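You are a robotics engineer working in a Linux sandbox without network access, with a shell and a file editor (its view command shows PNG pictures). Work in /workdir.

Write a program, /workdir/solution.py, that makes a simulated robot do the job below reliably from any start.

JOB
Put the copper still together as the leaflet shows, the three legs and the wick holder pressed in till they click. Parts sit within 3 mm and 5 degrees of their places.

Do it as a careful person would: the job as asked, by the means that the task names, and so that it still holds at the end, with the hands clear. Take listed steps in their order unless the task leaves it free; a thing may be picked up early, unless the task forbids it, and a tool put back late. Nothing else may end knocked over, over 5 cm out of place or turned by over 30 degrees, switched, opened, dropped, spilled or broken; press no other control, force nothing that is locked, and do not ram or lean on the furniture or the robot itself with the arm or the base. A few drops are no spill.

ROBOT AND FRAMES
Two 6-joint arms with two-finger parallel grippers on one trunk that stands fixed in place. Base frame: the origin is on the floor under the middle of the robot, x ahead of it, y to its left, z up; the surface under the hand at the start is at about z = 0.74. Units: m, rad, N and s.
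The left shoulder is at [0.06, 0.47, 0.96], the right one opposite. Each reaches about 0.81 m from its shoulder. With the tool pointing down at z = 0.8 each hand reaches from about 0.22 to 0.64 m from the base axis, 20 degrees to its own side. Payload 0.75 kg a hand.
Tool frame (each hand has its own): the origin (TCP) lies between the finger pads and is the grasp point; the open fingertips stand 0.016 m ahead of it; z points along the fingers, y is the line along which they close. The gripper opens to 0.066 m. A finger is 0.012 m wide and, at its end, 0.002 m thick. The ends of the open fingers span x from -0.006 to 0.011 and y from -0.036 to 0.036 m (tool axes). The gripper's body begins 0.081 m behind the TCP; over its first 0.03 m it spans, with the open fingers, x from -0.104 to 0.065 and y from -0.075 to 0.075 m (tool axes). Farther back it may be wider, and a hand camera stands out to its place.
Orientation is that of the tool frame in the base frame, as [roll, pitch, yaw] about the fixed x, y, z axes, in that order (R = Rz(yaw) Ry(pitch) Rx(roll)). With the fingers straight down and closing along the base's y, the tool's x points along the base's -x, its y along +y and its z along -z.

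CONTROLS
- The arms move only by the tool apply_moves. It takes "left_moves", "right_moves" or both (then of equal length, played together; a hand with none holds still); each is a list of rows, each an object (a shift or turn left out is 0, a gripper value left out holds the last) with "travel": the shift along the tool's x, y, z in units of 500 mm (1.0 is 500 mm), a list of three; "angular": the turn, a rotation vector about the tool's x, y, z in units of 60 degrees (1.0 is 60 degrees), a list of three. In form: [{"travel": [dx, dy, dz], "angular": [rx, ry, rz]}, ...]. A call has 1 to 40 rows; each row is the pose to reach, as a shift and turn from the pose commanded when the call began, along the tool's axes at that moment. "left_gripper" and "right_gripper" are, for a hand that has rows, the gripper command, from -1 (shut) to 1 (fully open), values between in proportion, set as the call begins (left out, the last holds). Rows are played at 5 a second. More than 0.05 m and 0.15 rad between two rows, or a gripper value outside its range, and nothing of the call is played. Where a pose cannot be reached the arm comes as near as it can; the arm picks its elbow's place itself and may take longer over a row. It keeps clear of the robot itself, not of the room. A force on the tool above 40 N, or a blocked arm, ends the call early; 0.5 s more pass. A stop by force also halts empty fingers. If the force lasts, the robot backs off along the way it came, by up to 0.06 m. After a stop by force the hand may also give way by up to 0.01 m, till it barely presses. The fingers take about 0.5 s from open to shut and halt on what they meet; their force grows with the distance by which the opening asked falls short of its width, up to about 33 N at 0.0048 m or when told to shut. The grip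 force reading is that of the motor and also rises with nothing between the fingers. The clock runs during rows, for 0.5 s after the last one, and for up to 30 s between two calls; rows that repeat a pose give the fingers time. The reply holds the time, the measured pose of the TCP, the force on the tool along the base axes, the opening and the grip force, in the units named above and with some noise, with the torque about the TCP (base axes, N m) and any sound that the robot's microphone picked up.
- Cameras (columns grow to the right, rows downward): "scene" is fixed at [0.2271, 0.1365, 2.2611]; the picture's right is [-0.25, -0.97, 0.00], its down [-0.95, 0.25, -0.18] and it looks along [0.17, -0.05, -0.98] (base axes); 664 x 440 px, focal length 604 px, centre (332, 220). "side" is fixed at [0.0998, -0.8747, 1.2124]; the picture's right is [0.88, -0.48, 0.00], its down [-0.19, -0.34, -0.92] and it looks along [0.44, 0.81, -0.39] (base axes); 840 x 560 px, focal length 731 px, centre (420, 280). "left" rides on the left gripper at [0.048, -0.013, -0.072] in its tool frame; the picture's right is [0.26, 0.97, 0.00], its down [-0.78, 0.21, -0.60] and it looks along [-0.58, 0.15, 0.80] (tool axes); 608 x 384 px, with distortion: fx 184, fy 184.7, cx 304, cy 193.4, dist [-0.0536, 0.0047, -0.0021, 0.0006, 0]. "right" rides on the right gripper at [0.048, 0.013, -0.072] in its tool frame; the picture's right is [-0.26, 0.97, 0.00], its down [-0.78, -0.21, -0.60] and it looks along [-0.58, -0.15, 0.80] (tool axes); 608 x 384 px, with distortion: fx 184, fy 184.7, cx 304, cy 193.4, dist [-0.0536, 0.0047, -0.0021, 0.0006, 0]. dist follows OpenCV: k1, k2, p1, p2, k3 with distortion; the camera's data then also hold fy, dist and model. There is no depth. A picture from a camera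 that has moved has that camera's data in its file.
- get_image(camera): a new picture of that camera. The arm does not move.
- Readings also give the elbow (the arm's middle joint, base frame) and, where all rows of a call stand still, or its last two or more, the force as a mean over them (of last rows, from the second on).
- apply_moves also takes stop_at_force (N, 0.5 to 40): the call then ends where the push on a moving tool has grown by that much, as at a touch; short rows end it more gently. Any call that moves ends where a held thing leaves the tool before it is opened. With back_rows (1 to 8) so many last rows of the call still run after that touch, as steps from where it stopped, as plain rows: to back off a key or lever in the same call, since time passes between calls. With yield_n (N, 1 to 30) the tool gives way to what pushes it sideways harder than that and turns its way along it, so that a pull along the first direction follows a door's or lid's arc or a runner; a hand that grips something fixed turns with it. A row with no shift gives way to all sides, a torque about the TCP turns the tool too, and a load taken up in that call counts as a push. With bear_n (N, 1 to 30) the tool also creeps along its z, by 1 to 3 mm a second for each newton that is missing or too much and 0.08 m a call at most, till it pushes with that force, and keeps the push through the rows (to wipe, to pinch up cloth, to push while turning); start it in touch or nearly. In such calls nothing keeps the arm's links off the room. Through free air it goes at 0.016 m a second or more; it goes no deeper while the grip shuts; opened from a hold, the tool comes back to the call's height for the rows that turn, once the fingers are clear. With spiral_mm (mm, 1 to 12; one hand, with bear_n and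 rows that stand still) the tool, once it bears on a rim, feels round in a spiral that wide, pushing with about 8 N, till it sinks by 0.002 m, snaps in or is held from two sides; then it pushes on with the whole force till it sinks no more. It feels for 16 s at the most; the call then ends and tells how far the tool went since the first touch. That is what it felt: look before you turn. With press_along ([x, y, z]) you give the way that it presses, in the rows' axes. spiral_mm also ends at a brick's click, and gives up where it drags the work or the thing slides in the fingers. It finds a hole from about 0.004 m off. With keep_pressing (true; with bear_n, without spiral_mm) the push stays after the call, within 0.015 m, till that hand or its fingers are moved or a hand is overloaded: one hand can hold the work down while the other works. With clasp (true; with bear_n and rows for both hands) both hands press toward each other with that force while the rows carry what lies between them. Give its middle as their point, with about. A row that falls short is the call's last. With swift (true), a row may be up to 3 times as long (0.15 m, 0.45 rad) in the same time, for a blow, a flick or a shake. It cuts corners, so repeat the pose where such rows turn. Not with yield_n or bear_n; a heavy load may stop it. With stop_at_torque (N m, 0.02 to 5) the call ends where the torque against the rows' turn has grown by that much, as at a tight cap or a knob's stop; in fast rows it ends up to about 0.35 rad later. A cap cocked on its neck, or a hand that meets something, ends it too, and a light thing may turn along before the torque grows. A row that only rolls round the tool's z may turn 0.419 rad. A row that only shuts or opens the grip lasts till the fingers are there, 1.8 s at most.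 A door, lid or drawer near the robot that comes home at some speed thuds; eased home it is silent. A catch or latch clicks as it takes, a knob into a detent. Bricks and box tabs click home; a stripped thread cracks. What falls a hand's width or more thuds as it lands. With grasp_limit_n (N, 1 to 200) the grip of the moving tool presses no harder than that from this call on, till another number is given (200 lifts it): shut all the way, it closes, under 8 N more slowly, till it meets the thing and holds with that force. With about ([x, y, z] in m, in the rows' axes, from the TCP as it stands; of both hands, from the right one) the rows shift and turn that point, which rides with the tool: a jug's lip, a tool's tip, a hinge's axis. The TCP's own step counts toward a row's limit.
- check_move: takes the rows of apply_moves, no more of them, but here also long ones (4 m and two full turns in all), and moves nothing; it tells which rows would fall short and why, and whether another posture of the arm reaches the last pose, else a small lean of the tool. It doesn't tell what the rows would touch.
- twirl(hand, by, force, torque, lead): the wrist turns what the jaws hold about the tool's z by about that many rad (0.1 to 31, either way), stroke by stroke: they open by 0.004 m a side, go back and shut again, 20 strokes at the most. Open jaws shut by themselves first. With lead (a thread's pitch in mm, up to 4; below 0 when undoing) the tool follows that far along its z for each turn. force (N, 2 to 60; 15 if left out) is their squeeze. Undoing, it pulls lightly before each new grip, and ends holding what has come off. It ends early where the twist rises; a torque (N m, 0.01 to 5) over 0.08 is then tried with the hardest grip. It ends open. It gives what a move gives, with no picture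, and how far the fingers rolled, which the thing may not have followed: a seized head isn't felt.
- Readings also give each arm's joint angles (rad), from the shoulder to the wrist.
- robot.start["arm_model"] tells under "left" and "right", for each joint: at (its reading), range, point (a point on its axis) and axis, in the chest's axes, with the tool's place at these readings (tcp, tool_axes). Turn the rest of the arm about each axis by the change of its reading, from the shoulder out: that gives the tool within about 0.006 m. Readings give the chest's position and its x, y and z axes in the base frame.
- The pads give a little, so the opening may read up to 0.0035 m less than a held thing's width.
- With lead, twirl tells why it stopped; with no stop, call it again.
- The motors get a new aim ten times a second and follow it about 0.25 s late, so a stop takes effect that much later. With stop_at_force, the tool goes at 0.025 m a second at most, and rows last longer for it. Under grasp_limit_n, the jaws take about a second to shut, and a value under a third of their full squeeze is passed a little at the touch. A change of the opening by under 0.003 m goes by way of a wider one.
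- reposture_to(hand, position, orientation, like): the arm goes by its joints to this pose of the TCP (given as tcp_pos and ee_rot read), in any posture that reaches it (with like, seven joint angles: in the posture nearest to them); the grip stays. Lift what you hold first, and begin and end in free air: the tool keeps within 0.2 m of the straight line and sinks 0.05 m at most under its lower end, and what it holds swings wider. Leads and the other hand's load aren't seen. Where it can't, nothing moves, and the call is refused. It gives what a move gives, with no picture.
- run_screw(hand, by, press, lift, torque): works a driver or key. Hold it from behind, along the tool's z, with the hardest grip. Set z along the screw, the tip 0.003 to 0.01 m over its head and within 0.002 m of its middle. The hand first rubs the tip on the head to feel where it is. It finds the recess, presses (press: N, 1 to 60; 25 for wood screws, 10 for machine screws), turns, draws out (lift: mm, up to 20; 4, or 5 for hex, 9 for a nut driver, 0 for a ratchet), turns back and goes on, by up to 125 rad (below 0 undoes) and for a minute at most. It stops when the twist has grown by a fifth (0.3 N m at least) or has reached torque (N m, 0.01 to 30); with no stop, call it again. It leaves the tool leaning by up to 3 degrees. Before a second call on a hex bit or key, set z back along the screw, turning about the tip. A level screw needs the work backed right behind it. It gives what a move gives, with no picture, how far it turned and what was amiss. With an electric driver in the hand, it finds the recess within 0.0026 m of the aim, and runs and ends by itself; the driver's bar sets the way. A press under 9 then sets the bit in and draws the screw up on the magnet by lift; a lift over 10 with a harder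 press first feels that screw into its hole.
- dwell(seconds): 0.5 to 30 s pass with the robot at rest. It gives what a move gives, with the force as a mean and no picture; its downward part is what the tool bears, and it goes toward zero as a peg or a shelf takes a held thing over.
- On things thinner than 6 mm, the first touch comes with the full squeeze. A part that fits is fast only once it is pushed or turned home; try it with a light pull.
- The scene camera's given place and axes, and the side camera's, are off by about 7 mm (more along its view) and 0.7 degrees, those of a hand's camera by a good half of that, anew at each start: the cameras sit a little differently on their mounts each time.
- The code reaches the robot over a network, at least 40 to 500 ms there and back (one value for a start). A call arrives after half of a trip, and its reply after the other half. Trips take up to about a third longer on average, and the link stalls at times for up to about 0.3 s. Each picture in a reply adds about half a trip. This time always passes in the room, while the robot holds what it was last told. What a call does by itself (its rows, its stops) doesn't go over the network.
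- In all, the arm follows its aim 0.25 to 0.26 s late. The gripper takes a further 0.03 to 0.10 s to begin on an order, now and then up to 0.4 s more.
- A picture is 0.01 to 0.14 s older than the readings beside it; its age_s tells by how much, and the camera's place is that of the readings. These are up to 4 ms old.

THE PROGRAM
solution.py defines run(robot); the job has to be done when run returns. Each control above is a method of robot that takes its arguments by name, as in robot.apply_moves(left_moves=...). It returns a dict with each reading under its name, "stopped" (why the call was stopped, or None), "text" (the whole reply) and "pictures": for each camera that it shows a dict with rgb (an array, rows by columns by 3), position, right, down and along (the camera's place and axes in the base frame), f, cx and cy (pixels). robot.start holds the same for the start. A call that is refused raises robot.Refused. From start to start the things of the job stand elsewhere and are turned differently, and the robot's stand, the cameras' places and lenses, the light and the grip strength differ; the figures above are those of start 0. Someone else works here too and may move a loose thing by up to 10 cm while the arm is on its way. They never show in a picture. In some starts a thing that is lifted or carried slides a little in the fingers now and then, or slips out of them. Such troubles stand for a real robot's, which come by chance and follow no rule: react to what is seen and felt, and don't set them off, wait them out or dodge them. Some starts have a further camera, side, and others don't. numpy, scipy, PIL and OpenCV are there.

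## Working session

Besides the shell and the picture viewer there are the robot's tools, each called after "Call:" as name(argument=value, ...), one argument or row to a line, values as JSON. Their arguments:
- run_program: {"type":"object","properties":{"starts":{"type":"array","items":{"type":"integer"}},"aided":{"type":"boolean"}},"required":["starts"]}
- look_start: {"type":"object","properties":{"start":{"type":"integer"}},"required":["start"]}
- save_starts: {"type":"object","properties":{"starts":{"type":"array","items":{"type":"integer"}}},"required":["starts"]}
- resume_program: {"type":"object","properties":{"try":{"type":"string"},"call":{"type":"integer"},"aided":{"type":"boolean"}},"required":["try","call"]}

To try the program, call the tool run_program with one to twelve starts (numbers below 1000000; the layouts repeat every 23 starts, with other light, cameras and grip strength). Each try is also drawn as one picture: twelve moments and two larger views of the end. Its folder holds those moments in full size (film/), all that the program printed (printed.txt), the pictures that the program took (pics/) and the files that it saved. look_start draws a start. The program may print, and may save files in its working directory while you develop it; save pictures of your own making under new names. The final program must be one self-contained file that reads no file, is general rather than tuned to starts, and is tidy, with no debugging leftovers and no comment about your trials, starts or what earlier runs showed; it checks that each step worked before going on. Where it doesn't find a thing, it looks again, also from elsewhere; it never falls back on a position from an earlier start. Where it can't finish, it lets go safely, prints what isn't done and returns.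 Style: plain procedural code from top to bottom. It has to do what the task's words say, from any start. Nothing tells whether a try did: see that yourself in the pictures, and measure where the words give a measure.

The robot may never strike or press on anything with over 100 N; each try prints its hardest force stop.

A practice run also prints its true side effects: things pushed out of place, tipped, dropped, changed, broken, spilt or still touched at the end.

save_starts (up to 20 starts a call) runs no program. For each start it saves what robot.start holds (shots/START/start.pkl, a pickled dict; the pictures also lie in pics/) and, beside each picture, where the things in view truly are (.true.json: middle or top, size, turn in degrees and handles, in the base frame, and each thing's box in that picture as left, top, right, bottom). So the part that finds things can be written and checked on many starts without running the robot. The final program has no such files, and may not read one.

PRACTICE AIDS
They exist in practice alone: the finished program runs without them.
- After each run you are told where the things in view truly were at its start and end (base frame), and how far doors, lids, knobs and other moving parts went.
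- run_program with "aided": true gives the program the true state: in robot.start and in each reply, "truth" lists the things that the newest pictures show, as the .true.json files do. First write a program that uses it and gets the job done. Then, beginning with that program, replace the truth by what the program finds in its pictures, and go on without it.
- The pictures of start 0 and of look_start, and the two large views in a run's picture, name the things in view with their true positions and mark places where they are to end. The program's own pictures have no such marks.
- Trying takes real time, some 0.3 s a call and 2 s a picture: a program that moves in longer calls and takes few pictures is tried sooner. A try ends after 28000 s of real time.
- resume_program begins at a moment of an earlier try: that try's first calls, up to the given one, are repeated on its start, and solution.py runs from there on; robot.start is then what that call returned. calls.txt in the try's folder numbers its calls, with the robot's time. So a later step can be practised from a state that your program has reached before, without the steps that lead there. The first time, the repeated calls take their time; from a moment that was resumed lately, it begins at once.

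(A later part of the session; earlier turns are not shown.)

```bash
cd /workdir; ls; ls runs | tail -20; wc -l src/*; cat src/f_plan.py
```

```text
__pycache__
cams.pkl
cams_006_start2.pkl
cams_006_start24.pkl
cams_008_start27.pkl
cams_009_start34.pkl
cams_009_start6.pkl
cams_009_start8.pkl
par.json
par0.json
pics
poses.pkl
resume.pkl
runs
shots
solution.py
src
src_v15
src_v18
src_v19
src_v20
src_v21
src_v22
src_v23
src_v24
src_v25
start0
tools
v
027_start125
027_start126
027_start128
027_start129
028_start130
028_start131
028_start132
028_start134
028_start135
028_start136
028_start137
028_start138
030_start135
030_start139
030_start140
030_start141
030_start142
030_start143
030_start144
030_start146
   297 src/a_geom.py
   105 src/b_shapes.py
   159 src/c_model.py
   207 src/d_fit.py
   268 src/e_find.py
   465 src/f_plan.py
   404 src/g_move.py
   337 src/h_job.py
  2242 total


# ---------------------------------------------------------------- room to move

CELL, CORNER, MARGINS = 0.002, np.array([-0.14, -0.9]), np.float32([2, 6, 10, 18, 34]) * np.float32(MM)
# The very tips are left off, so that they may come down on the table.
FINGER_SKIN = np.minimum(np.vstack([skin(FINGERS[1][:1], 0.006), skin(FINGERS[1][1:2], 0.012)]), [1, 1, 0.0143])
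GRIPPER_SKIN, LIMB_SKIN, TRUNK_SKIN = skin(GRIPPER + HOUSING, 0.016), skin(LIMB, 0.03), skin(TRUNK, 0.004)
LEVERS = np.array([0.5, 0.5, 0.4, 0.15, 0.2, 0.1])
HOME = {'left': np.array([-0.5, -0.6, 2.05, 0, 1.4, 0]), 'right': np.array([0.5, -0.6, 2.05, 0, 1.4, 0])}


def hand_skin(opening, load=None):
    """Points on the gripper, and on what it holds, in the tool's frame."""
    finger = FINGER_SKIN + Y * opening / 2
    carried = [apply(POSE[load], skin(SOLIDS[load], 0.008))] if load else []
    return np.vstack([finger, finger * [1, -1, 1], GRIPPER_SKIN, *carried])


def arm_skin(hand, q, points):
    fore = POSE[hand + ' root'] @ links(q)[1]
    return np.concatenate([apply(tool_at(hand, q), points), apply(fore, LIMB_SKIN)], -2)


def cells(P):
    i, j = np.moveaxis(((P[..., :2] - CORNER) / CELL).astype(int), -1, 0)
    return np.clip(i, 0, 599), np.clip(j, 0, 899)


def heights(without=(), arm=None, postures=(), opening=0.066):
    """Maps of how high everything stands, each widened by one of the margins. An arm may count too, in some postures."""
    top, disc = np.full((600, 900), TABLE, np.float32), cv2.getStructuringElement(cv2.MORPH_ELLIPSE, (5, 5))
    for q in postures:
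        upper = POSE[arm + ' root'] @ links(q)[0] @ frame(R=swing(Z, unit(UPPER_ARM)))
        P = np.vstack([arm_skin(arm, q, hand_skin(opening, None if held(arm) in without else held(arm))), apply(upper, LIMB_SKIN)])
        np.maximum.at(top, cells(P), np.float32(P[:, 2] + 0.01))
    top = cv2.dilate(top, np.ones((15, 15)))
    standing = [name for name in things() if name not in without and PARENT[name] not in HANDS]
    P = np.vstack([TRUNK_SKIN] + [apply(world(name), SKIN[name]) for name in standing])
    np.maximum.at(top, cells(P), np.float32(P[:, 2]))
    maps = [cv2.dilate(top, np.ones((3, 3)))]
    for growth in np.diff(MARGINS):
        maps.append(cv2.dilate(maps[-1], disc, iterations=round(growth / 2 / CELL)))
    return cv2.merge(maps)


def clearance(maps, hand, q, points):
    """For each posture, how far the arm stays above or beside all that is in the maps."""
    gaps = [np.zeros(0)]
    for k in range(0, len(q), 50):
        P = arm_skin(hand, q[k:k + 50], points)
        room = np.minimum(np.float32(P[..., 2:]) - maps[cells(P)], MARGINS)
        gaps.append(np.maximum.reduce(list(np.moveaxis(room, -1, 0))).min(1))
    return np.concatenate(gaps)


def strain(q):
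    """How awkward postures are: twisted, stretched or near a limit."""
    tight = np.maximum(0, 1 - np.minimum(q - LOWEST, HIGHEST - q) / [0.3, 0.1, 0.4, 0.5, 0.3, 0.4])
    return np.where(allowed(q), (q[..., 3] / 1.6) ** 2 + (q[..., 5] / 2.2) ** 2 + 2 * np.sum(tight ** 2, -1), np.inf)


def stride(hand, q):
    """The length of each step between postures, with turns counted at 0.3 m."""
    T = tool_at(hand, q)
    turn = np.arccos(np.clip((np.sum(T[1:, :3, :3] * T[:-1, :3, :3], (1, 2)) - 1) / 2, -1, 1))
    return np.maximum(np.linalg.norm(np.diff(T[:, :3, 3], axis=0), axis=1), 0.3 * turn)


def raised(hand, q, rise):
    """A posture that much higher up, drawn in where the arm doesn't reach straight above."""
    T = frame(Z * rise) @ tool_at(hand, q)
    drawn_in = q - np.eye(6)[1] * rise / np.linalg.norm((T - SHOULDER[hand])[:2, 3])
    return next((up for up in (reach(hand, T), drawn_in, (q + drawn_in) / 2) if allowed(up)), q)


def within_bench():
    """A map of how far places lie inside the outline of the trays and the base, where the table is sure to be."""
    floors = np.vstack([apply(world(floor), SKIN[floor]) for floor in FLOORS if floor in POSE])
    between = cv2.fillConvexPoly(np.zeros((600, 900), np.uint8), cv2.convexHull(np.int32(cells(floors)[::-1]).T.copy()), 1)
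    return (cv2.distanceTransform(between, cv2.DIST_L2, 5) - cv2.distanceTransform(1 - between, cv2.DIST_L2, 5)) * CELL


def steps_along(corners):
    """Postures at short steps along a way with these corners, and the leg that each is on."""
    leg, u = spread(np.ceil(np.abs(np.diff(corners, axis=0)) @ LEVERS / 0.02 + 1e-6).astype(int))
    return corners[leg] + u[:, None] * np.diff(corners, axis=0)[leg], leg


def low_way(hand, goal, maps, points, needed):
    """The corners of a way that carries a part low over the bench and round other things rather than over them.
    It is the cheapest one through a lattice of places along, beside and above the straight line."""
    name, start = held(hand), JOINTS[hand]
    load = POSE[name] @ frame(MIDDLE[name])
    a, b = apply(tool_at(hand, np.array([start, goal])), load[:3, 3])
    last = 1 + int(max(np.linalg.norm((b - a)[:2]), 0.2 * np.abs(goal - start)[3:].max()) / 0.03)
    nodes = np.vstack([[0, 0, 0], [last, 0, (b - a)[2] / 0.025], np.mgrid[:last + 1, -5:6, -5:14].reshape(3, -1).T])
    u = nodes[:, :1] / last
    T = tool_at(hand, start + u * (goal - start)) @ load
    T[:, :3, 3] = a + u * (b - a) * [1, 1, 0] + 0.03 * nodes[:, 1:2] * unit(cross(Z, b - a)) + 0.025 * nodes[:, 2:] * Z
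    q = reach(hand, T @ inv(load))
    q[:, 3:] = np.clip(q[:, 3:], LOWEST[3:] + 0.01, HIGHEST[3:] - 0.01)
    keep = 2 + np.flatnonzero(allowed(q[2:]) & (T[2:, 2, 3] > TABLE + 0.03) & (T[2:, 2, 3] < max(a[2], b[2]) + 0.15))
    gap = clearance(maps, hand, q[keep], points)
    keep, gap = (x[gap > np.minimum(needed(q[keep]), 0.018) - 0.001] for x in (keep, gap))
    q, nodes, gap = np.vstack([start, goal, q[keep]]), nodes[[0, 1, *keep]], np.r_[0.02, 0.02, gap]
    P = apply(tool_at(hand, q), load[:3, 3])
    cost = (1 + 30 * (P[:, 2] - TABLE - SIZE[name] / 2) + 4 * (maps[cells(P)][:, -1] > TABLE + 0.03)
            + 10 * np.clip(0.4 - within_bench()[cells(P)] / 0.1, 0, 1) + 250 * (MARGINS[-1] - gap))
    i, j = KDTree(nodes).query_pairs(1.8, output_type='ndarray').T
    i, j = (k[np.abs(q[i] - q[j]).max(1) < 0.5] for k in (i, j))
    weights = (np.linalg.norm((q[i] - q[j]) * LEVERS, axis=1) + 1e-4) * (cost[i] + cost[j])
    for _ in range(12):
        onward, way = dijkstra(csr_matrix((weights, (i, j)), (len(q),) * 2), False, 1, True)[1], [0]
        while onward[way[-1]] >= 0:
            way.append(onward[way[-1]])
        if way[-1] != 1:
            return []
        postures, leg = steps_along(q[way])
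        tight = leg[clearance(maps, hand, postures, points) < np.minimum(needed(postures), 0.018) - 0.001]
        if len(tight) == 0:
            break
        for k in np.unique(tight):
            weights[(i == min(way[k:k + 2])) & (j == max(way[k:k + 2]))] *= 20
    return [q[way]]


def plain_ways(hand, goal):
    """The corners of ways that rise, swing over and come down, the shortest first."""
    ways = []
    for first in (0, 0.04, 0.09, 0.16, 0.25):
        for last in (0, 0.04, 0.09, 0.16, 0.25):
            a, b = raised(hand, JOINTS[hand], first), raised(hand, goal, last)
            drawn_in = np.r_[(a + b)[:1] / 2, HOME[hand][1:3], (a + b)[3:] / 2]
            for via in ([], [raised(hand, (a + b) / 2, 0.08)], [drawn_in], [np.r_[a[:1], drawn_in[1:]], np.r_[b[:1], drawn_in[1:]]]):
                ways.append(np.array([JOINTS[hand], a, *via, b, goal]))
    return sorted(ways, key=lambda corners: np.sum(np.abs(np.diff(corners, axis=0)) @ LEVERS))


def find_way(hand, goal):
    """Postures along a free way to a goal, spaced by the room there is; None if there is no such way."""
    maps = heights((), other(hand), [JOINTS[other(hand)]])
    start, points = JOINTS[hand], hand_skin(OPENING[hand], held(hand))
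    if not np.isfinite(goal).all():
        return None
    cramped = min(0.002, clearance(heights(), hand, start[None], points)[0])
    ends = np.maximum(clearance(maps, hand, np.array([start, goal]), points), [cramped, 0.002])

    def needed(q):
        apart = tool_at(hand, q)[:, None, :3, 3] - tool_at(hand, np.array([start, goal]))[:, :3, 3]
        return np.min(ends + 0.25 * np.linalg.norm(apart, axis=2), 1)

    low, best = low_way(hand, goal, maps, points, needed) if held(hand) else [], (0.45, None)
    for k, corners in enumerate(low + plain_ways(hand, goal)):
        q = np.vstack([start, steps_along(corners)[0], goal])
        gap, need = clearance(maps, hand, q, points), needed(q)
        room = np.min(np.where(gap >= need - 0.001, 1, (gap + 0.006) / np.clip(need + 0.006, 0.006, 0.04)))
        if room > best[0]:
            best = room, (q, gap)
        if room > (0.55 if k < len(low) else 0.99):
            break
    if best[1] is None:
        return None
    q, gap = best[1]
    rows = np.r_[0, np.cumsum(stride(hand, q) / np.clip(np.minimum(gap[1:], gap[:-1]) + 0.004, 0.012, 0.036) + 1e-6)]
    at_rows = rows[-1] * (1 - (1 - np.linspace(0, 1, int(rows[-1] * 1.15) + 3)[1:]) ** 1.15)
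    return np.stack([np.interp(at_rows, rows, column) for column in q.T], 1)


# ---------------------------------------------------------------- where to look from

def lookouts(hand, point, fars, downs, maps):
    """Postures that show a point clear of the fingers: joints, camera places, how good each is."""
    far, down, bearing, roll = (a.ravel() for a in np.meshgrid(fars, np.radians(downs), np.arange(24) * 15 * DEG, [-0.7, 0, 0.7]))
    T = frame(point) @ about(2, bearing) @ about(1, np.pi - down) @ about(2, roll)
    T[:, :3, 3] -= far[:, None] * T[:, :3, 2]
    q = reach(hand, T @ inv(frame(POSE[hand + ' eye'][:3, 3], rot(-16 * DEG * Y))))
    q, eyes = q[allowed(q)], T[allowed(q), :3, 3]
    gap = clearance(maps, hand, q, hand_skin(0.066, held(hand)))
    merit = 60 * gap - strain(q) - 0.3 * np.abs(q - JOINTS[hand]).max(1)
    return q[gap > 0.017], eyes[gap > 0.017], merit[gap > 0.017]


def visible(bodies, points, eyes):
    """The share of some points that each eye sees."""
    return np.mean([cast(bodies, p, unit(eyes - p))[0] > np.linalg.norm(eyes - p, axis=1) for p in points], 0)


# ---------------------------------------------------------------- how to hold a part

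PINCH = np.array([3.0, 0, 9]) * MM
LEANS = np.r_[0, np.outer([10, 18, 25, 32, 40, 47, 55, 65, 78, 90, 105, 120, 135, 150, 165], [1, -1]).ravel(), 180]
FAR_LEANS = np.outer([40, 44, 48, 52, 56, 60], [1, -1]).ravel()
BACK_LEANS = np.outer([120, 124, 128, 132, 136, 140, 150, 165], [1, -1]).ravel()


def grips_at(site, width, turns=(0,), leans=LEANS, cost=0.0, short=0.0):
    """Tool poses that pinch a part across the z axis of a site, or that much short of it, each with the part's width
    there and a cost."""
    poses = [site @ about(2, turn * DEG) @ about(1, np.pi - lean * DEG) @ frame(-PINCH - short * MM * Z) for turn in turns for lean in leans]
    return [(T, width * MM, cost + 2 * (T[2, 2] + 1)) for T in poses]


def ring_grips(leans, **more):
    return sum((grips_at(at(yaw=a) @ at(43.5, 0, 4), 21, (90, -90), leans, **more) for a in (0, 20, 40, 60, 80, 100)), [])


def pipe_grips(x, z, slope, **more):
    return grips_at(at(x, 0, z) @ about(1, (90 + slope) * DEG), 11.4, range(0, 360, 15), np.outer([50, 70, 90, 110, 130], [1, -1]).ravel(), **more)


def end_grips(x, z, width):
    return grips_at(at(x, 0, z), width, (75, 90, 105, -75, -90, -105), np.outer([36, 48, 60, 120, 132, 144], [1, -1]).ravel(), 6, 2)


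def clear_of(name, grip):
    """Whether the fingers, opened a little, and the gripper's body stay off the part they are to hold."""
    P = apply(grip[0], hand_skin(min(0.066, grip[1] + 0.005)))
    P = P[np.linalg.norm(P - MIDDLE[name], axis=1) < SIZE[name] + 0.01]
    return all(distance(solid, apply(inv(solid['place']), P)).min() > 0.0005 for solid in SOLIDS[name] if solid['hides'])


GRIPS = {'burner': grips_at(at(z=19), 48) + grips_at(at(z=24), 48, leans=FAR_LEANS, cost=1, short=4)
         + grips_at(at(z=38), 22, leans=FAR_LEANS, cost=2, short=1),
         'wick holder': grips_at(at(z=14.5), 23.6) + grips_at(at(z=26.5), 6.8, cost=6)
         + grips_at(at(z=4), 12, leans=BACK_LEANS, cost=9, short=4),
         'burner with wick': grips_at(at(z=19), 48) + grips_at(at(z=24), 48, leans=FAR_LEANS, cost=1, short=4)
         + grips_at(at(z=44.5), 23.6, cost=2),
         **{leg: grips_at(at(z=66), 16) + grips_at(at(z=62), 16, leans=LEANS[9:], cost=0.5, short=3) for leg in LEGS},
         'ring': ring_grips(LEANS[:13]) + ring_grips([0], cost=1, short=3.7) + ring_grips([12, -12], cost=1.5, short=4.9),
         'pot': grips_at(at(z=63), 56.8),
         'grid': grips_at(at(z=23), 14) + grips_at(at(z=1), 50, leans=LEANS[13:], cost=3),
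         'column': grips_at(at(z=33), 56.8),
         'onion head': grips_at(at(z=50), 19) + grips_at(at(z=48), 19, leans=LEANS[13:], cost=1, short=3)
         + grips_at(at(z=3), 50.8, leans=BACK_LEANS, cost=3, short=3),
         'bottle': grips_at(at(z=29), 36) + grips_at(at(z=57), 17.6, cost=0.3),
         'funnel': grips_at(at(z=34), 38) + grips_at(at(z=28.5), 38, leans=BACK_LEANS, cost=1, short=3)
         + grips_at(at(z=4), 8.6, leans=BACK_LEANS, cost=2),
         'bracket': grips_at(at(0, 52, 21), 21.8, (0, 180)) + grips_at(at(0, 52, 21), 21.8, (90, -90), cost=0.3)
         + grips_at(at(0, 52, 24), 30.8, (45, 135, 225, 315), FAR_LEANS, cost=3)
         + grips_at(at(0, 52, 5), 21.8, (90, -90), BACK_LEANS, cost=2)
         + sum((grips_at(at(yaw=a) @ at(0, 32.9, 7.6), 6.2, (0, 180), LEANS[:13], cost=12) for a in (-65, -40, 40, 65)), [])
         + sum((grips_at(at(yaw=a) @ at(0, 32.9, 0), 6.2, (0, 180), BACK_LEANS, cost=12) for a in (-90, -65, 65, 90)), []),
         'cooling pot': grips_at(at(z=65), 57.4),
         'coil': grips_at(at(z=82), 19) + grips_at(at(z=35), 50, cost=3),
         'pipe': pipe_grips(-8, 47.6, 9.6) + pipe_grips(-42, 49.9, -3.6, cost=1) + pipe_grips(22, 42.5, 9.6, cost=1)
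         + pipe_grips(-8, 47.6, 9.6, cost=1, short=3) + end_grips(-72.5, 63, 14.6) + end_grips(72.5, 20, 12),
         'thermometer': grips_at(at(z=21), 30) + grips_at(at(z=18.5), 30, leans=LEANS[11:], cost=0.3)
         + grips_at(at(z=14.5), 30, leans=BACK_LEANS, cost=1, short=3)}
GRIPS = {name: [np.array(column) for column in zip(*[grip for grip in grips if clear_of(name, grip)])] for name, grips in GRIPS.items()}


def likenesses(name):
    """The turns about its own z that leave a part as it is."""
    count = 36 if name in ROUND else 3 if name == 'ring' else 1
    return about(2, np.arange(count) * 2 * np.pi / count)


def way_out(T):
    """The way up from a grip that keeps a part between the fingers."""
    return unit(Z - T[..., 2:3, 1] * T[..., :3, 1])


def way_up(name):
    """The way to lift a part: straight up, or at a slant if it would take a loose neighbour along."""
    near = [part for part in PARTS if PARENT.get(part, 'lost') is None and np.linalg.norm(centre(part) - centre(name)) < 0.15]

    def room(way):
        P = np.vstack([apply(frame(way * rise) @ world(name), SKIN[name]) for rise in np.arange(1, 7) * 0.008])
        return min([distance(solid, apply(inv(world(part) @ solid['place']), P)).min()
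                    for part in near for solid in SOLIDS[part] if solid['hides']], default=1)

    return Z if name in HOLDERS or room(Z) > 0 else max([Z, *unit(2 * Z + level(np.arange(8) * 45 * DEG))], key=room)


def openings(width):
    """How far to open the fingers about a part, with room to spare and without."""
    return np.minimum(0.066, width + np.array([0.016, 0.008]))


def opening_at(hand, q, name, width):
    """The wider of the two openings, if there is room for it in that posture."""
    wide, narrow = openings(width)
    return wide if clearance(heights([name]), hand, q[None], hand_skin(wide))[0] > 0.003 else narrow


def grip_merits(hand, T, width, maps, rise=0.05):
    """How good tool poses are for coming down to from that high; minus infinity where they won't do."""
    merit, above = np.full(len(T), -np.inf), T.copy()
    above[:, :3, 3] += rise * way_out(T)
    q, over = reach(hand, T), reach(hand, above)
    cost = np.maximum(strain(q), strain(over)) + 10 * (np.abs(q - over).max(1) > 0.8)
    wide, narrow = (hand_skin(opening) for opening in openings(width))
    k = np.flatnonzero(cost < 6)
    k = k[clearance(maps, hand, q[k], narrow) > 0.0019]
    gap = clearance(maps, hand, (q + over)[k] / 2, narrow)
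    merit[k] = np.where(gap > 0.0019, -cost[k] - 0.01 / np.maximum(np.minimum(gap, clearance(maps, hand, q[k], wide)), 0.002), -np.inf)
    return merit


def grip_table(hand, name, pose, maps, rise=0.05, wanted=True):
    """For each grip of a part at a pose: how good it is at best, and the tool's pose in the part's frame for that."""
    poses, widths, _ = GRIPS[name]
    G = likenesses(name) @ poses[:, None]
    T = pose @ G
    merit = np.full(G.shape[:2], -np.inf)
    for width in np.unique(widths):
        k = (T[..., 2, 2] < 0.1) & ((widths == width) & wanted)[:, None]
        if k.any():
            merit[k] = grip_merits(hand, T[k], width, maps, rise)
    return merit.max(1), G[np.arange(len(G)), merit.argmax(1)]


def resting_poses(name, maps, far_from=(), steady=True):
    """Poses in which a part could be put by for a moment, on flat spots with room round them, among the trays and the base."""
    table = np.uint8(within_bench() > -0.025)
    room = np.max([cv2.distanceTransform(table * (np.abs(maps[..., 0] - floor) < 0.003), cv2.DIST_L2, 5)
                   for floor in (TABLE, TABLE + 0.008)], 0) * CELL
    spots = BENCH[room[cells(BENCH)] > 0.006]
    merit = np.minimum(room[cells(spots)] - SIZE[name], 0.03) - 0.07 * np.linalg.norm(spots - [0.36, 0], axis=1)
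    for point in far_from:
        merit[np.linalg.norm(spots - point[:2], axis=1) < 0.19] = -np.inf
    for _ in range(12):
        spot = spots[merit.argmax()]
        merit[np.linalg.norm(spots - spot, axis=1) < 0.06] = -np.inf
        for tilt in [tilt for tilt in [0] * (name != 'pipe' or not steady) + other_rests(name) if tilt < 2.5]:
            for yaw in np.arange(1 if name in ROUND and tilt == 0 else 12) * 30 * DEG:
                pose = frame([*spot, ground(spot) + rest_height(name, tilt)]) @ lying(name, yaw, tilt)
                P = apply(pose, SKIN[name])
                low = P[:, 2] < P[:, 2].min() + 0.011
                if room[cells(P[low])].min() > 0.006 and np.all(P[~low, 2] > maps[cells(P[~low])][:, 2]):
                    yield pose


def grip_tables(name, maps):
    """For each hand, the tables for taking a part from where it is and for putting it on its seat."""
    holder = PARENT[name]
    about_it = heights([name], holder, [JOINTS[holder]], OPENING[holder]) if holder in HANDS else maps
    return ({hand: grip_table(hand, name, squared(world(name)), about_it, wanted=hand != holder) for hand in HANDS},
            {hand: grip_table(hand, name, seat(name), maps, STEPS[name][2] * MM + 0.022)[0] - GRIPS[name][2] for hand in HANDS})


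def detours(name, last, maps):
    """For each hand, how good each grip is for putting a part by where a new one takes it to its seat."""
    merits = {hand: -np.inf for hand in HANDS}
    for pose in list(resting_poses(name, maps))[:60]:
        here = {hand: grip_table(hand, name, pose, maps)[0] for hand in HANDS}
        onward = max((here[hand] + last[hand]).max() for hand in HANDS)
        merits = {hand: np.maximum(merits[hand], here[hand] + onward - 3) for hand in HANDS}
    return merits


def best_of(*choices):
    return max(choices, key=lambda choice: choice[0])


def best_plan(name, first, merits, pose):
    total, hand = max([(first[hand][0] + merits[hand], hand) for hand in HANDS], key=lambda pair: pair[0].max())
    return total.max(), dict(hand=hand, grip=first[hand][1][total.argmax()], width=GRIPS[name][1][total.argmax()], halfway=pose)


def plans_by_table(name, first, last, maps, far_from):
    """Plans to put a part by where a new grip takes it to its seat, or at least does better."""
    for pose in resting_poses(name, maps, far_from):
        here = {hand: grip_table(hand, name, pose, maps, wanted=np.isfinite(np.maximum(first[hand][0], last[hand])))[0] for hand in HANDS}
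        merit, plan = best_plan(name, first, {hand: here[hand] - GRIPS[name][2] / 2 for hand in HANDS}, pose)
        onward = max((here[hand] + last[hand]).max() for hand in HANDS)
        hope = -30 - 10 * angle(pose[:3, 2], Z) - 30 * np.linalg.norm(pose[:2, 3] - [0.36, 0])
        yield merit + max(onward, hope) - 3 - 3 * (name in TOTTERING and pose[2, 2] > 0.99), plan


def plans_by_hand(name, first, last, maps, place):
    """Plans to hold a part out for the other hand, which takes it at another place and from another side."""
    poses, widths, _ = GRIPS[name]
    tips, bodies = (np.linalg.norm(P - P[:, None], axis=2) for P in (apply(poses, PINCH), apply(poses, -0.12 * Z)))
    apart = 300 * np.minimum(tips, 0.06) + 100 * np.minimum(bodies, 0.22)
    tilts = [EYE] if world(name)[2, 2] > -0.5 else about(0, np.radians([-90, 90]))
    for hand in HANDS:
        taker = other(hand)
        for turn in [about(2, yaw) @ tilt for yaw in np.arange(12) * 30 * DEG for tilt in tilts]:
            pose = frame(place) @ turn @ frame(-MIDDLE[name])
            here, grips = grip_table(hand, name, pose, maps, wanted=np.isfinite(first[hand][0]))
            giving = first[hand][0] + here
            taking = grip_table(taker, name, pose, maps, wanted=np.isfinite(last[taker]))[0] + last[taker]
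            promise = giving + np.max(taking + apart, 1)
            for k in [k for k in np.argsort(-promise)[:4] if np.isfinite(promise[k])]:
                held_out = heights([name], hand, [reach(hand, pose @ grips[k])], widths[k])
                onward = grip_table(taker, name, pose, held_out, wanted=np.isfinite(taking))[0] + last[taker]
                plan = dict(hand=hand, grip=first[hand][1][k], width=widths[k], halfway=pose @ grips[k] @ inv(first[hand][1][k]))
                yield giving[k] + onward.max() - 6, dict(plan, held_out=True)


def plan_carry(name, far_from=()):
    """How to take a part to its seat, or else halfway: to a pose from which a new grip does better, or far from
    some points. Gives the hand, its pose in the part's frame, the width there and that halfway pose, or None."""
    maps, held_out = heights([name]), PARENT[name] in HANDS
    first, last = grip_tables(name, maps)
    best = best_plan(name, first, last, None) if len(far_from) == 0 else (-np.inf, None)
    if best[0] < (-40 if held_out else -9) and any(np.isfinite(first[hand][0]).any() for hand in HANDS):
        for choice in plans_by_table(name, first, last, maps, far_from):
            best = best_of(best, choice)
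            if best[0] > -8:
                break
        for place in MEETING_PLACES if name in HANDED and not held_out and len(far_from) == 0 else ():
            if best[0] < -15 - 10 * (place is not MEETING_PLACES[0]):
                best = best_of(best, *plans_by_hand(name, first, last, maps, place))
            if best[0] < -35:
                best = best_of(best, *plans_by_hand(name, first, detours(name, last, maps), maps, place))
    trace('plan', name, best[1] and best[1]['hand'], best[0], best[1] and best[1]['halfway'] is not None and best[1]['halfway'][:3, 2:].T.ravel() * 100)
    return best[1] if np.isfinite(best[0]) else None


def in_the_way(name):
    """The fewest loose parts without which the hands would get at a part and at its seat."""
    def free(gone):
        first, last = grip_tables(name, heights([name, *gone]))
        return max(first[hand][0].max() for hand in HANDS) + max(last[hand].max() for hand in HANDS) > -np.inf

    gone = [part for part in PARTS if part != name and PARENT.get(part, 'lost') is None]
    if not free(gone):
        return []
    for part in sorted(gone, key=lambda part: (part not in HOLDERS, -np.linalg.norm(centre(part) - centre(name)))):
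        if free(set(gone) - {part}):
            gone.remove(part)
    return gone


# ---------------------------------------------------------------- the leaflet's steps: what each part sits on, where, how deep

STEPS = {'burner': ('base', at(*POT_AXIS, 16.8), 5.4), 'wick holder': ('burner', at(z=30), 8),
         **{leg: ('base', at(*POT_AXIS + hole, 11), 11.2) for leg, hole in zip(LEGS, LEG_HOLES)},
         'ring': ('base', at(*POT_AXIS, 89.2), 9), 'pot': ('ring', at(z=-2.7), 7.7), 'grid': ('pot', at(z=54.4), 15.6),
         'column': ('pot', at(z=60), 10), 'onion head': ('column', at(z=35.4), 10.6),
         'bottle': ('base', at(*COOLER_AXIS, 17), 5.2), 'funnel': ('bottle', at(z=46.5), 13.5),
         'bracket': ('base', at(*COOLER_AXIS, 140.6), 33.4), 'cooling pot': ('bracket', at(z=-36.3), 43.9),
         'coil': ('cooling pot', at(z=14.4), 63.6), 'pipe': ('coil', at(-72.5, 0, 78.5), 9.5),
         'thermometer': ('pipe', at(-72.5, 0, 56.1), 13.7)}
HANDED, MEETING_PLACES = ('grid', 'funnel', 'bracket', 'pipe'), ((0.35, 0, 0.95), (0.3, 0, 1.07))
CLICKING = {'wick holder': 0.004, **dict.fromkeys(LEGS, 0.002)}  # and from how high they are pressed in
TOTTERING = ('wick holder', 'funnel', 'cooling pot', 'thermometer', *LEGS)
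FEET = {name: np.zeros((1, 3)) for name in PARTS}
FEET.update(ring=np.c_[LEG_HOLES, np.zeros(3)] * MM, bracket=np.array([[0, 52, 0], [0, 26, 0]]) * MM,
            pipe=np.array([[-72.5, 0, 27.7], [72.5, 0, 0]]) * MM)


def squared(T, within=4):
    """A pose set upright if it is so within some degrees."""
    return T if angle(T[:3, 2], Z) > within * DEG else frame(T[:3, 3], swing(T[:3, 2], Z) @ T[:3, :3])


def nominal(name):
    """Where a part would be if no joint below it had any play."""
    return world('base') if name == 'base' else nominal(STEPS[name][0]) @ STEPS[name][1]


def seat(name):
    """Where a part belongs, on its support as that stands now. A loose part sits a little toward its nominal place,
    so that the play doesn't add up. The pipe spans from the onion head to the coil."""
    support, place, _ = STEPS[name]
    if name == 'pipe':
        head, coil = apply(world('onion head'), Z * 0.053), apply(world('coil'), Z * 0.088)
        return frame((head + coil) / 2 - Z * 0.0234) @ about(2, heading(coil - head))
    T = squared(world(support) @ place, 90)
    pull = (nominal(name) - T)[:3, 3] * [1, 1, 0] * (name not in CLICKING)
    return frame(pull / max(1, np.linalg.norm(pull) / 0.0008)) @ T
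```

```bash
cd /workdir; cat src/h_job.py; cat tools/x6.py
```

```text
# ---------------------------------------------------------------- taking a part

def pick(robot, name, plan):
    """Takes a part as planned, from where it rests or from the other hand, and lifts it."""
    hand, G, width = plan['hand'], plan['grip'], plan['width']
    giver = PARENT[name] in HANDS and PARENT[name]

    def above(rise):
        T = squared(world(name)) @ G
        T[:3, 3] = apply(world(name), apply(G, PINCH)) - T[:3, :3] @ PINCH + rise * way_out(T)
        return T

    def miss():
        return twist_of(frame(-PINCH) @ inv(world(hand)) @ above(0) @ frame(PINCH))

    over, down = reach(hand, above(0.05)), reach(hand, above(0))
    opening = opening_at(hand, down, name, width)
    grip(robot, hand, opening)
    if not giver:
        go_home(robot, other(hand))
    if not (go(robot, hand, over) if giver else travel(robot, hand, over, down)) or name not in POSE:
        return False
    if PARENT[name] == 'base':
        hand_over(name, None)
    doubt(name, 1, 1.5)
    if look(robot, [hand], [name], 3).get(name, 0) < 0.3:
        trace('pick', name, DEV['match'].get(name, 0), 'gone')
        MISSES[name] = 2
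        return False
    trace('pick', name, DEV['match'].get(name, 0), miss() * 1000)
    down = reach(hand, above(0))
    if not allowed(down, 0.012) or clearance(heights([name]), hand, down[None], hand_skin(opening))[0] < -0.001:
        return False
    glide(robot, hand, above(0.024))
    for leeway in (1, 1, 1, 1.4, 1.8, 2.2, 2.6, 3):
        look(robot, [hand], [name])
        if name not in POSE:
            return False
        trace('pick', name, DEV['match'].get(name, 0), miss() * 1000)
        in_hand = frame(PINCH) @ screw(miss() * [1, 0, 1, 0, 1, 0]) @ frame(-PINCH) @ inv(G)
        if np.all(np.abs(miss()[:3]) < leeway * np.array([1.3, 1.3, 1.6]) * MM):
            grip(robot, hand, 0)
            break
        glide(robot, hand, above(0))
    trace('shut', OPENING[hand] * 1000, DEV['reply'][hand + '_grip_force'])
    if abs(OPENING[hand] - width + 0.0012) > 0.004:
        GRIPS[name][2][GRIPS[name][1] == width] += 3  # other places to pinch it now come first
        grip(robot, hand, opening)
        withdraw(robot, hand)
        if name in POSE:
            doubt(name, 2, 4)
        return False
    enter(name, in_hand, 1, 2, hand)
    CLICKED.discard(name)
    if giver:
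        grip(robot, giver, openings(OPENING[giver])[0])
        withdraw(robot, giver)
        go_home(robot, giver)
    else:
        withdraw(robot, hand)
    if held(hand):
        look(robot, [hand], [name], 3)
        trace('lifted', OPENING[hand] * 1000, DEV['match'].get(name, 0), twist_of(frame(-PINCH) @ POSE[name] @ inv(in_hand) @ frame(PINCH)) * 1000)
    return held(hand) == name


# ---------------------------------------------------------------- putting it down

def watch(robot, name, feet, postures):
    """Brings the free hand where it sees a part's feet from the side while the other works there in some postures."""
    hand, point = PARENT[name], feet.mean(0)
    free = other(hand)
    q, eyes, merit = lookouts(free, point, (0.13, 0.16, 0.2, 0.25, 0.32), (45, 58, 70), heights((), hand, [JOINTS[hand], *postures]))
    if len(q):
        bodies = [(SOLIDS[thing], world(thing)) for thing in things() if thing not in (name, STEPS[name][0])]
        bodies += arm_bodies(hand, {hand: postures[0]}, OPENING[hand]).values()
        own = world(hand + ' eye', {hand: postures[0]})[:3, 3]
        merit += 5 * visible(bodies, np.resize(feet, (6, 3)) + 0.012 * np.array([Z, 2 * Z, X + Z, Z - X, Y + Z, Z - Y]), eyes)
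        merit += 2 * np.sin(angle(eyes - point, own - point)) - 14 * np.linalg.norm(eyes - feet[:, None], axis=2).max(0)
    return any(go(robot, free, q[k]) for k in np.argsort(-merit)[:3])


def offset(name, goal, up=0):
    """How far a part's feet, or points up from them, are beside and above their places at a goal, and how far it leans."""
    goal = nearest_turn(name, goal)
    gap = apply(world(name), FEET[name] + up) - apply(goal, FEET[name] + up)
    return np.linalg.norm(gap[:, :2], axis=1).max(), gap[:, 2].max(), angle(world(name)[:3, 2], goal[:3, 2])


def nearest_turn(name, goal):
    """The goal, turned about its axis as the part is, as far as that makes no difference."""
    if name in ROUND:
        return frame(goal[:3, 3], swing(world(name)[:3, 2], goal[:3, 2]) @ world(name)[:3, :3])
    return max(goal @ likenesses(name), key=lambda T: T[:3, 0] @ world(name)[:3, 0])


def bring(robot, hand, name, goal, height, **options):
    """Takes the held part to that height above a goal."""
    if held(hand):
        glide(robot, hand, frame(Z * height) @ nearest_turn(name, goal) @ inv(POSE[name]), **options)


def lower(robot, hand, name, goal, mouth=np.inf):
    """Lowers the held part in steps until it is down at the goal or two steps in a row fall short.
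    Where it drifts aside above the mouth that it is to enter, it is first brought back."""
    stalls, drifts = 0, 0
    while held(hand) and name not in CLICKED and stalls < 2 and (height := offset(name, goal)[1]) > 0.0012:
        if height > mouth and offset(name, goal)[0] > 0.0019 and drifts < 3:
            drifts += 1
            bring(robot, hand, name, goal, height)
            trace('drift', name in POSE and twist_of(inv(nearest_turn(name, goal)) @ world(name)) * 1000)
            continue
        step = min(height + 0.001, 0.011 if 0.015 < height < mouth - 0.003 else 0.007)
        bring(robot, hand, name, goal, height - step, step=0.004, touching=True)
        trace('down', name in POSE and twist_of(inv(nearest_turn(name, goal)) @ world(name)) * 1000, (AIM[hand] - JOINTS[hand]) * 1000, DEV['reply'].get(hand + '_wrist_force'))
        stalls = stalls + 1 if held(hand) and height - offset(name, goal)[1] < 0.3 * step else 0


def carry(robot, hand, name, goal, depth):
    """Takes the held part to hover over a goal, with the free hand watching if it is to go in somewhere.
    Gives the cameras to look with, or nothing if it failed."""
    turns = likenesses(name)
    if name in ROUND and goal[2, 2] < 0.99:
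        turns = about(2, np.arange(72) * 5 * DEG)
    T = goal @ turns @ inv(POSE[name])
    merit = grip_merits(hand, T, OPENING[hand], heights(), depth + 0.022)
    if not np.isfinite(merit.max()):
        trace('no room to place')
        return []
    rises = depth + 0.022, depth + 0.004, 0, 0.055
    postures = reach(hand, np.array([frame(Z * rise) @ T[merit.argmax()] for rise in rises]))
    postures = postures[allowed(postures)]
    if not travel(robot, hand, *postures) or not held(hand):
        return []
    return [hand] + [other(hand)] * (depth > 0 and watch(robot, name, apply(goal, FEET[name]) + Z * depth, postures[1:]))


def let_go(robot, hand, name, parent):
    """Eases off, opens the fingers and draws back. A clicked part keeps a light push, so that it isn't pulled loose."""
    if held(hand) and name in CLICKED:
        push(robot, hand, JOINTS[hand], world(name)[:3, 3], 1)
    else:
        follow(robot, hand, [JOINTS[hand]], touching=True)
    if held(hand):
        hand_over(name, parent)
        doubt(name, 1, 2)
    grip(robot, hand, opening_at(hand, JOINTS[hand], name, OPENING[hand] + 0.0012))
    withdraw(robot, hand, 0.045)
    if name in CLICKED:
        fasten(name)


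def fasten(name):
    """Takes a clicked leg to be right in its hole. A clicked wick holder becomes one body with the burner, which is
    then checked anew."""
    if name in LEGS:
        enter(name, STEPS[name][1], 0.5, 1, 'base')
        return
    for table in (SOLIDS, SKIN, MIDDLE, SIZE, GRIPS):
        table['burner'] = table['burner with wick']
    TEMPLATES.clear()
    forget(name)
    DONE.add(name)
    DONE.discard('burner')


def put_by(robot, hand, name, pose):
    """Sets the held part down on a free spot."""
    if carry(robot, hand, name, pose, 0):
        doubt(name, 1, 3)
        for height in (0.012, 0.007, 0.005):
            look(robot, [hand], [name], 3)
            bring(robot, hand, name, pose, height)
        lower(robot, hand, name, frame(-Z * 0.003) @ pose)
        let_go(robot, hand, name, None)
        if name in POSE and look(robot, [hand], [name], 4).get(name, 0) < 0.36:
            MISSES[name] = 2


def gauge(robot, cameras, name, tries=1):
    """Looks at a part and its seat. Gives its offset from there, endless if either is lost."""
    support = STEPS[name][0]
    if name in POSE:
        doubt(name, 0.4, 1)
        doubt('base', (0.3, 0.3, 0), (0, 0, 0.1))
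        if support != 'base':
            doubt(support, (0.3, 0.3, 0), 0.2)
        look(robot, cameras, dict.fromkeys(['base', support, name]), tries)
        trace('check', *[round(DEV['match'].get(n, -1), 2) for n in (name, support, 'base')], twist_of(inv(nearest_turn(name, seat(name))) @ world(name)) * 1000)
    lost = name not in POSE or any(MISSES.get(thing, 0) > 1 for thing in ('base', support, name))
    return (np.inf,) * 3 if lost else offset(name, seat(name))


def press(robot, hand, name, cameras):
    """Pushes a part that isn't down yet. One that is to click is pushed ever harder, and kept upright over its seat.
    Gives its offset from there."""
    beside, height, lean = gauge(robot, cameras, name)
    for force in [6, 10, 14, 18] if name in CLICKING else [5] * int(height > 0.0015):
        entered = name in CLICKING and height < (STEPS[name][2] - 1) * MM
        if beside < (0.005 if entered else 0.002) and name not in CLICKED:
            part = frame(Z * height) @ nearest_turn(name, seat(name)) if entered else world(name)
            push(robot, hand, reach(hand, part @ inv(POSE[name])), part[:3, 3], force)
            trace('push', force, DEV['reply'][hand + '_wrist_force'], (AIM[hand] - JOINTS[hand]) * 1000)
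            beside, height, lean = gauge(robot, cameras, name)
    return beside, height, lean


def fit_in(robot, hand, name):
    """Puts the held part on its seat and lets go; it stays in the hand if it won't go in."""
    depth = STEPS[name][2] * MM
    cameras = carry(robot, hand, name, seat(name), depth)
    if not cameras:
        return
    doubt(name, 1, 3)
    beside, height, _ = gauge(robot, cameras, name, 4)
    for attempt in range(6):
        for near in np.array([1.1, 1.2, 1.5, 1.8]) * MM:
            if beside == np.inf or beside < near and height < depth + 0.013 or height < depth - 0.003:
                break
            bring(robot, hand, name, seat(name), max(depth + 0.005, height - 0.012))
            beside, height, _ = gauge(robot, cameras, name)
        if beside == np.inf or not allowed(reach(hand, nearest_turn(name, seat(name)) @ inv(POSE[name])), 0.1):
            break
        short = CLICKING.get(name, 0)
        lower(robot, hand, name, frame(Z * short + level(attempt * 2.4) * MM * (attempt > 1)) @ seat(name), depth - short)
        beside, height, lean = press(robot, hand, name, cameras)
        # A click may go unheard. A leg is then drawn out and pressed in anew, but the wick holder would lift the burner.
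        if name in CLICKING and height < 0.0015 and (attempt > 1 or name not in LEGS):
            CLICKED.add(name)
        if name in CLICKED or name not in CLICKING and height < (0.0015 if attempt < 2 else 0.003 if attempt < 4 else depth - 0.004):
            let_go(robot, hand, name, 'base')
            gauge(robot, cameras, 'burner' if name == 'wick holder' and name in DONE else name, 4)
            trace('PLACED', *placed('burner' if name in DONE else name))
            return
        if beside == np.inf:
            break
        if lean > 4 * DEG and height < depth - 0.003 and name not in CLICKING:
            withdraw(robot, hand, depth + 0.004 - height)  # wedged askew, it would only twist in the fingers if it were turned
        else:
            bring(robot, hand, name, seat(name), height + 0.002 if height < depth - 0.005 and name not in LEGS else depth + 0.004)
        beside, height, _ = gauge(robot, cameras, name)
    if held(hand):
        withdraw(robot, hand, max(0.01, depth + 0.02 - offset(name, seat(name))[1]))


# ---------------------------------------------------------------- the job

def seated(name):
    """Whether a part sits as the leaflet shows, and has clicked if it is to."""
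    if name not in POSE or PARENT[name] in HANDS or MISSES.get(name, 0) > 1 or name in CLICKING and name not in CLICKED:
        return False
    beside, height, lean = offset(name, seat(name), MIDDLE[name] * (name in ROUND))
    return beside < 0.0035 and height < 0.003 and lean < 5 * DEG


def set_down(robot, hand, steady=True):
    """Puts by whatever a hand still holds."""
    name = held(hand)
    for pose in resting_poses(name, heights(), steady=steady) if name else ():
        if held(hand):
            put_by(robot, hand, name, pose)


def advance(robot, name):
    """One move toward seating a part: clearing the way, putting it by or holding it out for a better grip, or seating it."""
    plan = plan_carry(name)
    if plan is None and PARENT[name] in HANDS:
        fit_in(robot, PARENT[name], name)
    elif plan is None:
        for blocker in in_the_way(name):
            if plan is None and (plan := plan_carry(blocker, [centre(name), seat(name)[:3, 3]])):
                name = blocker
    if plan and pick(robot, name, plan):
        if plan['halfway'] is None:
            fit_in(robot, plan['hand'], name)
        elif not plan.get('held_out'):
            put_by(robot, plan['hand'], name, plan['halfway'])
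        elif carry(robot, plan['hand'], name, frame(-0.022 * Z) @ plan['halfway'], 0):
            return
    for hand in HANDS:
        set_down(robot, hand)
    if plan and name not in POSE:
        withdraw(robot, plan['hand'])
        grip(robot, plan['hand'], 0.066)
    review(robot)


def inspect(robot):
    """Looks the whole still over from several sides."""
    for name in DONE:
        doubt(name, 0.7, 1)
    for hand, top, middle in (('left', 'onion head', 'burner'), ('right', 'coil', 'bottle')):
        for name in (middle, top):
            if name in POSE and look_at(robot, hand, centre(name), (0.2, 0.25, 0.3), (50, 60, 70)):
                look(robot, [hand], tries=3)
        travel(robot, hand, HOME[hand])
    review(robot)
    trace('FINAL', *finals())


def assemble(robot):
    """Works through the steps in their order, with a limited number of moves for each."""
    moves = dict.fromkeys(STEPS, 0)
    while 'base' in POSE and (name := next((name for name in STEPS if name not in DONE), None)) and moves[name] < 10:
        moves[name] += 1
        if seated(name):
            hand_over(name, 'base')
            DONE.add(name)
            if len(DONE) == len(STEPS):
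                inspect(robot)
        elif name in POSE:
            trace('STEP', name)
            advance(robot, name)
        elif not find(robot, name):
            moves[name] += 5


def finish(robot):
    """Leaves the hands empty and clear."""
    for hand in HANDS:
        set_down(robot, hand, steady=False)
    for hand in HANDS:
        travel(robot, hand, HOME[hand])


def run(robot):
    begin(robot)
    for stage in (survey, assemble, finish):
        try:
            stage(robot)
        except Exception as trouble:
            print(f'Could not {stage.__name__}: {trouble!r}')
            trace('ERROR', __import__('traceback').format_exc())
    if left := [name for name in STEPS if name not in DONE]:
        print('Not in place:', ', '.join(left))
from core import *
import core
R,l=atstep('030_start140','pipe',1);st=l[3]
pickle.dump(st,open('/tmp/st140.pkl','wb'))
print(world('pipe'),len(GRIPS['pipe'][0]))
maps=heights(['pipe']);first,last=grip_tables('pipe',maps)
print({h:(first[h][0].max(),last[h].max()) for h in HANDS})
t=time.time();p=plan_carry('pipe');print(time.time()-t,p)
```

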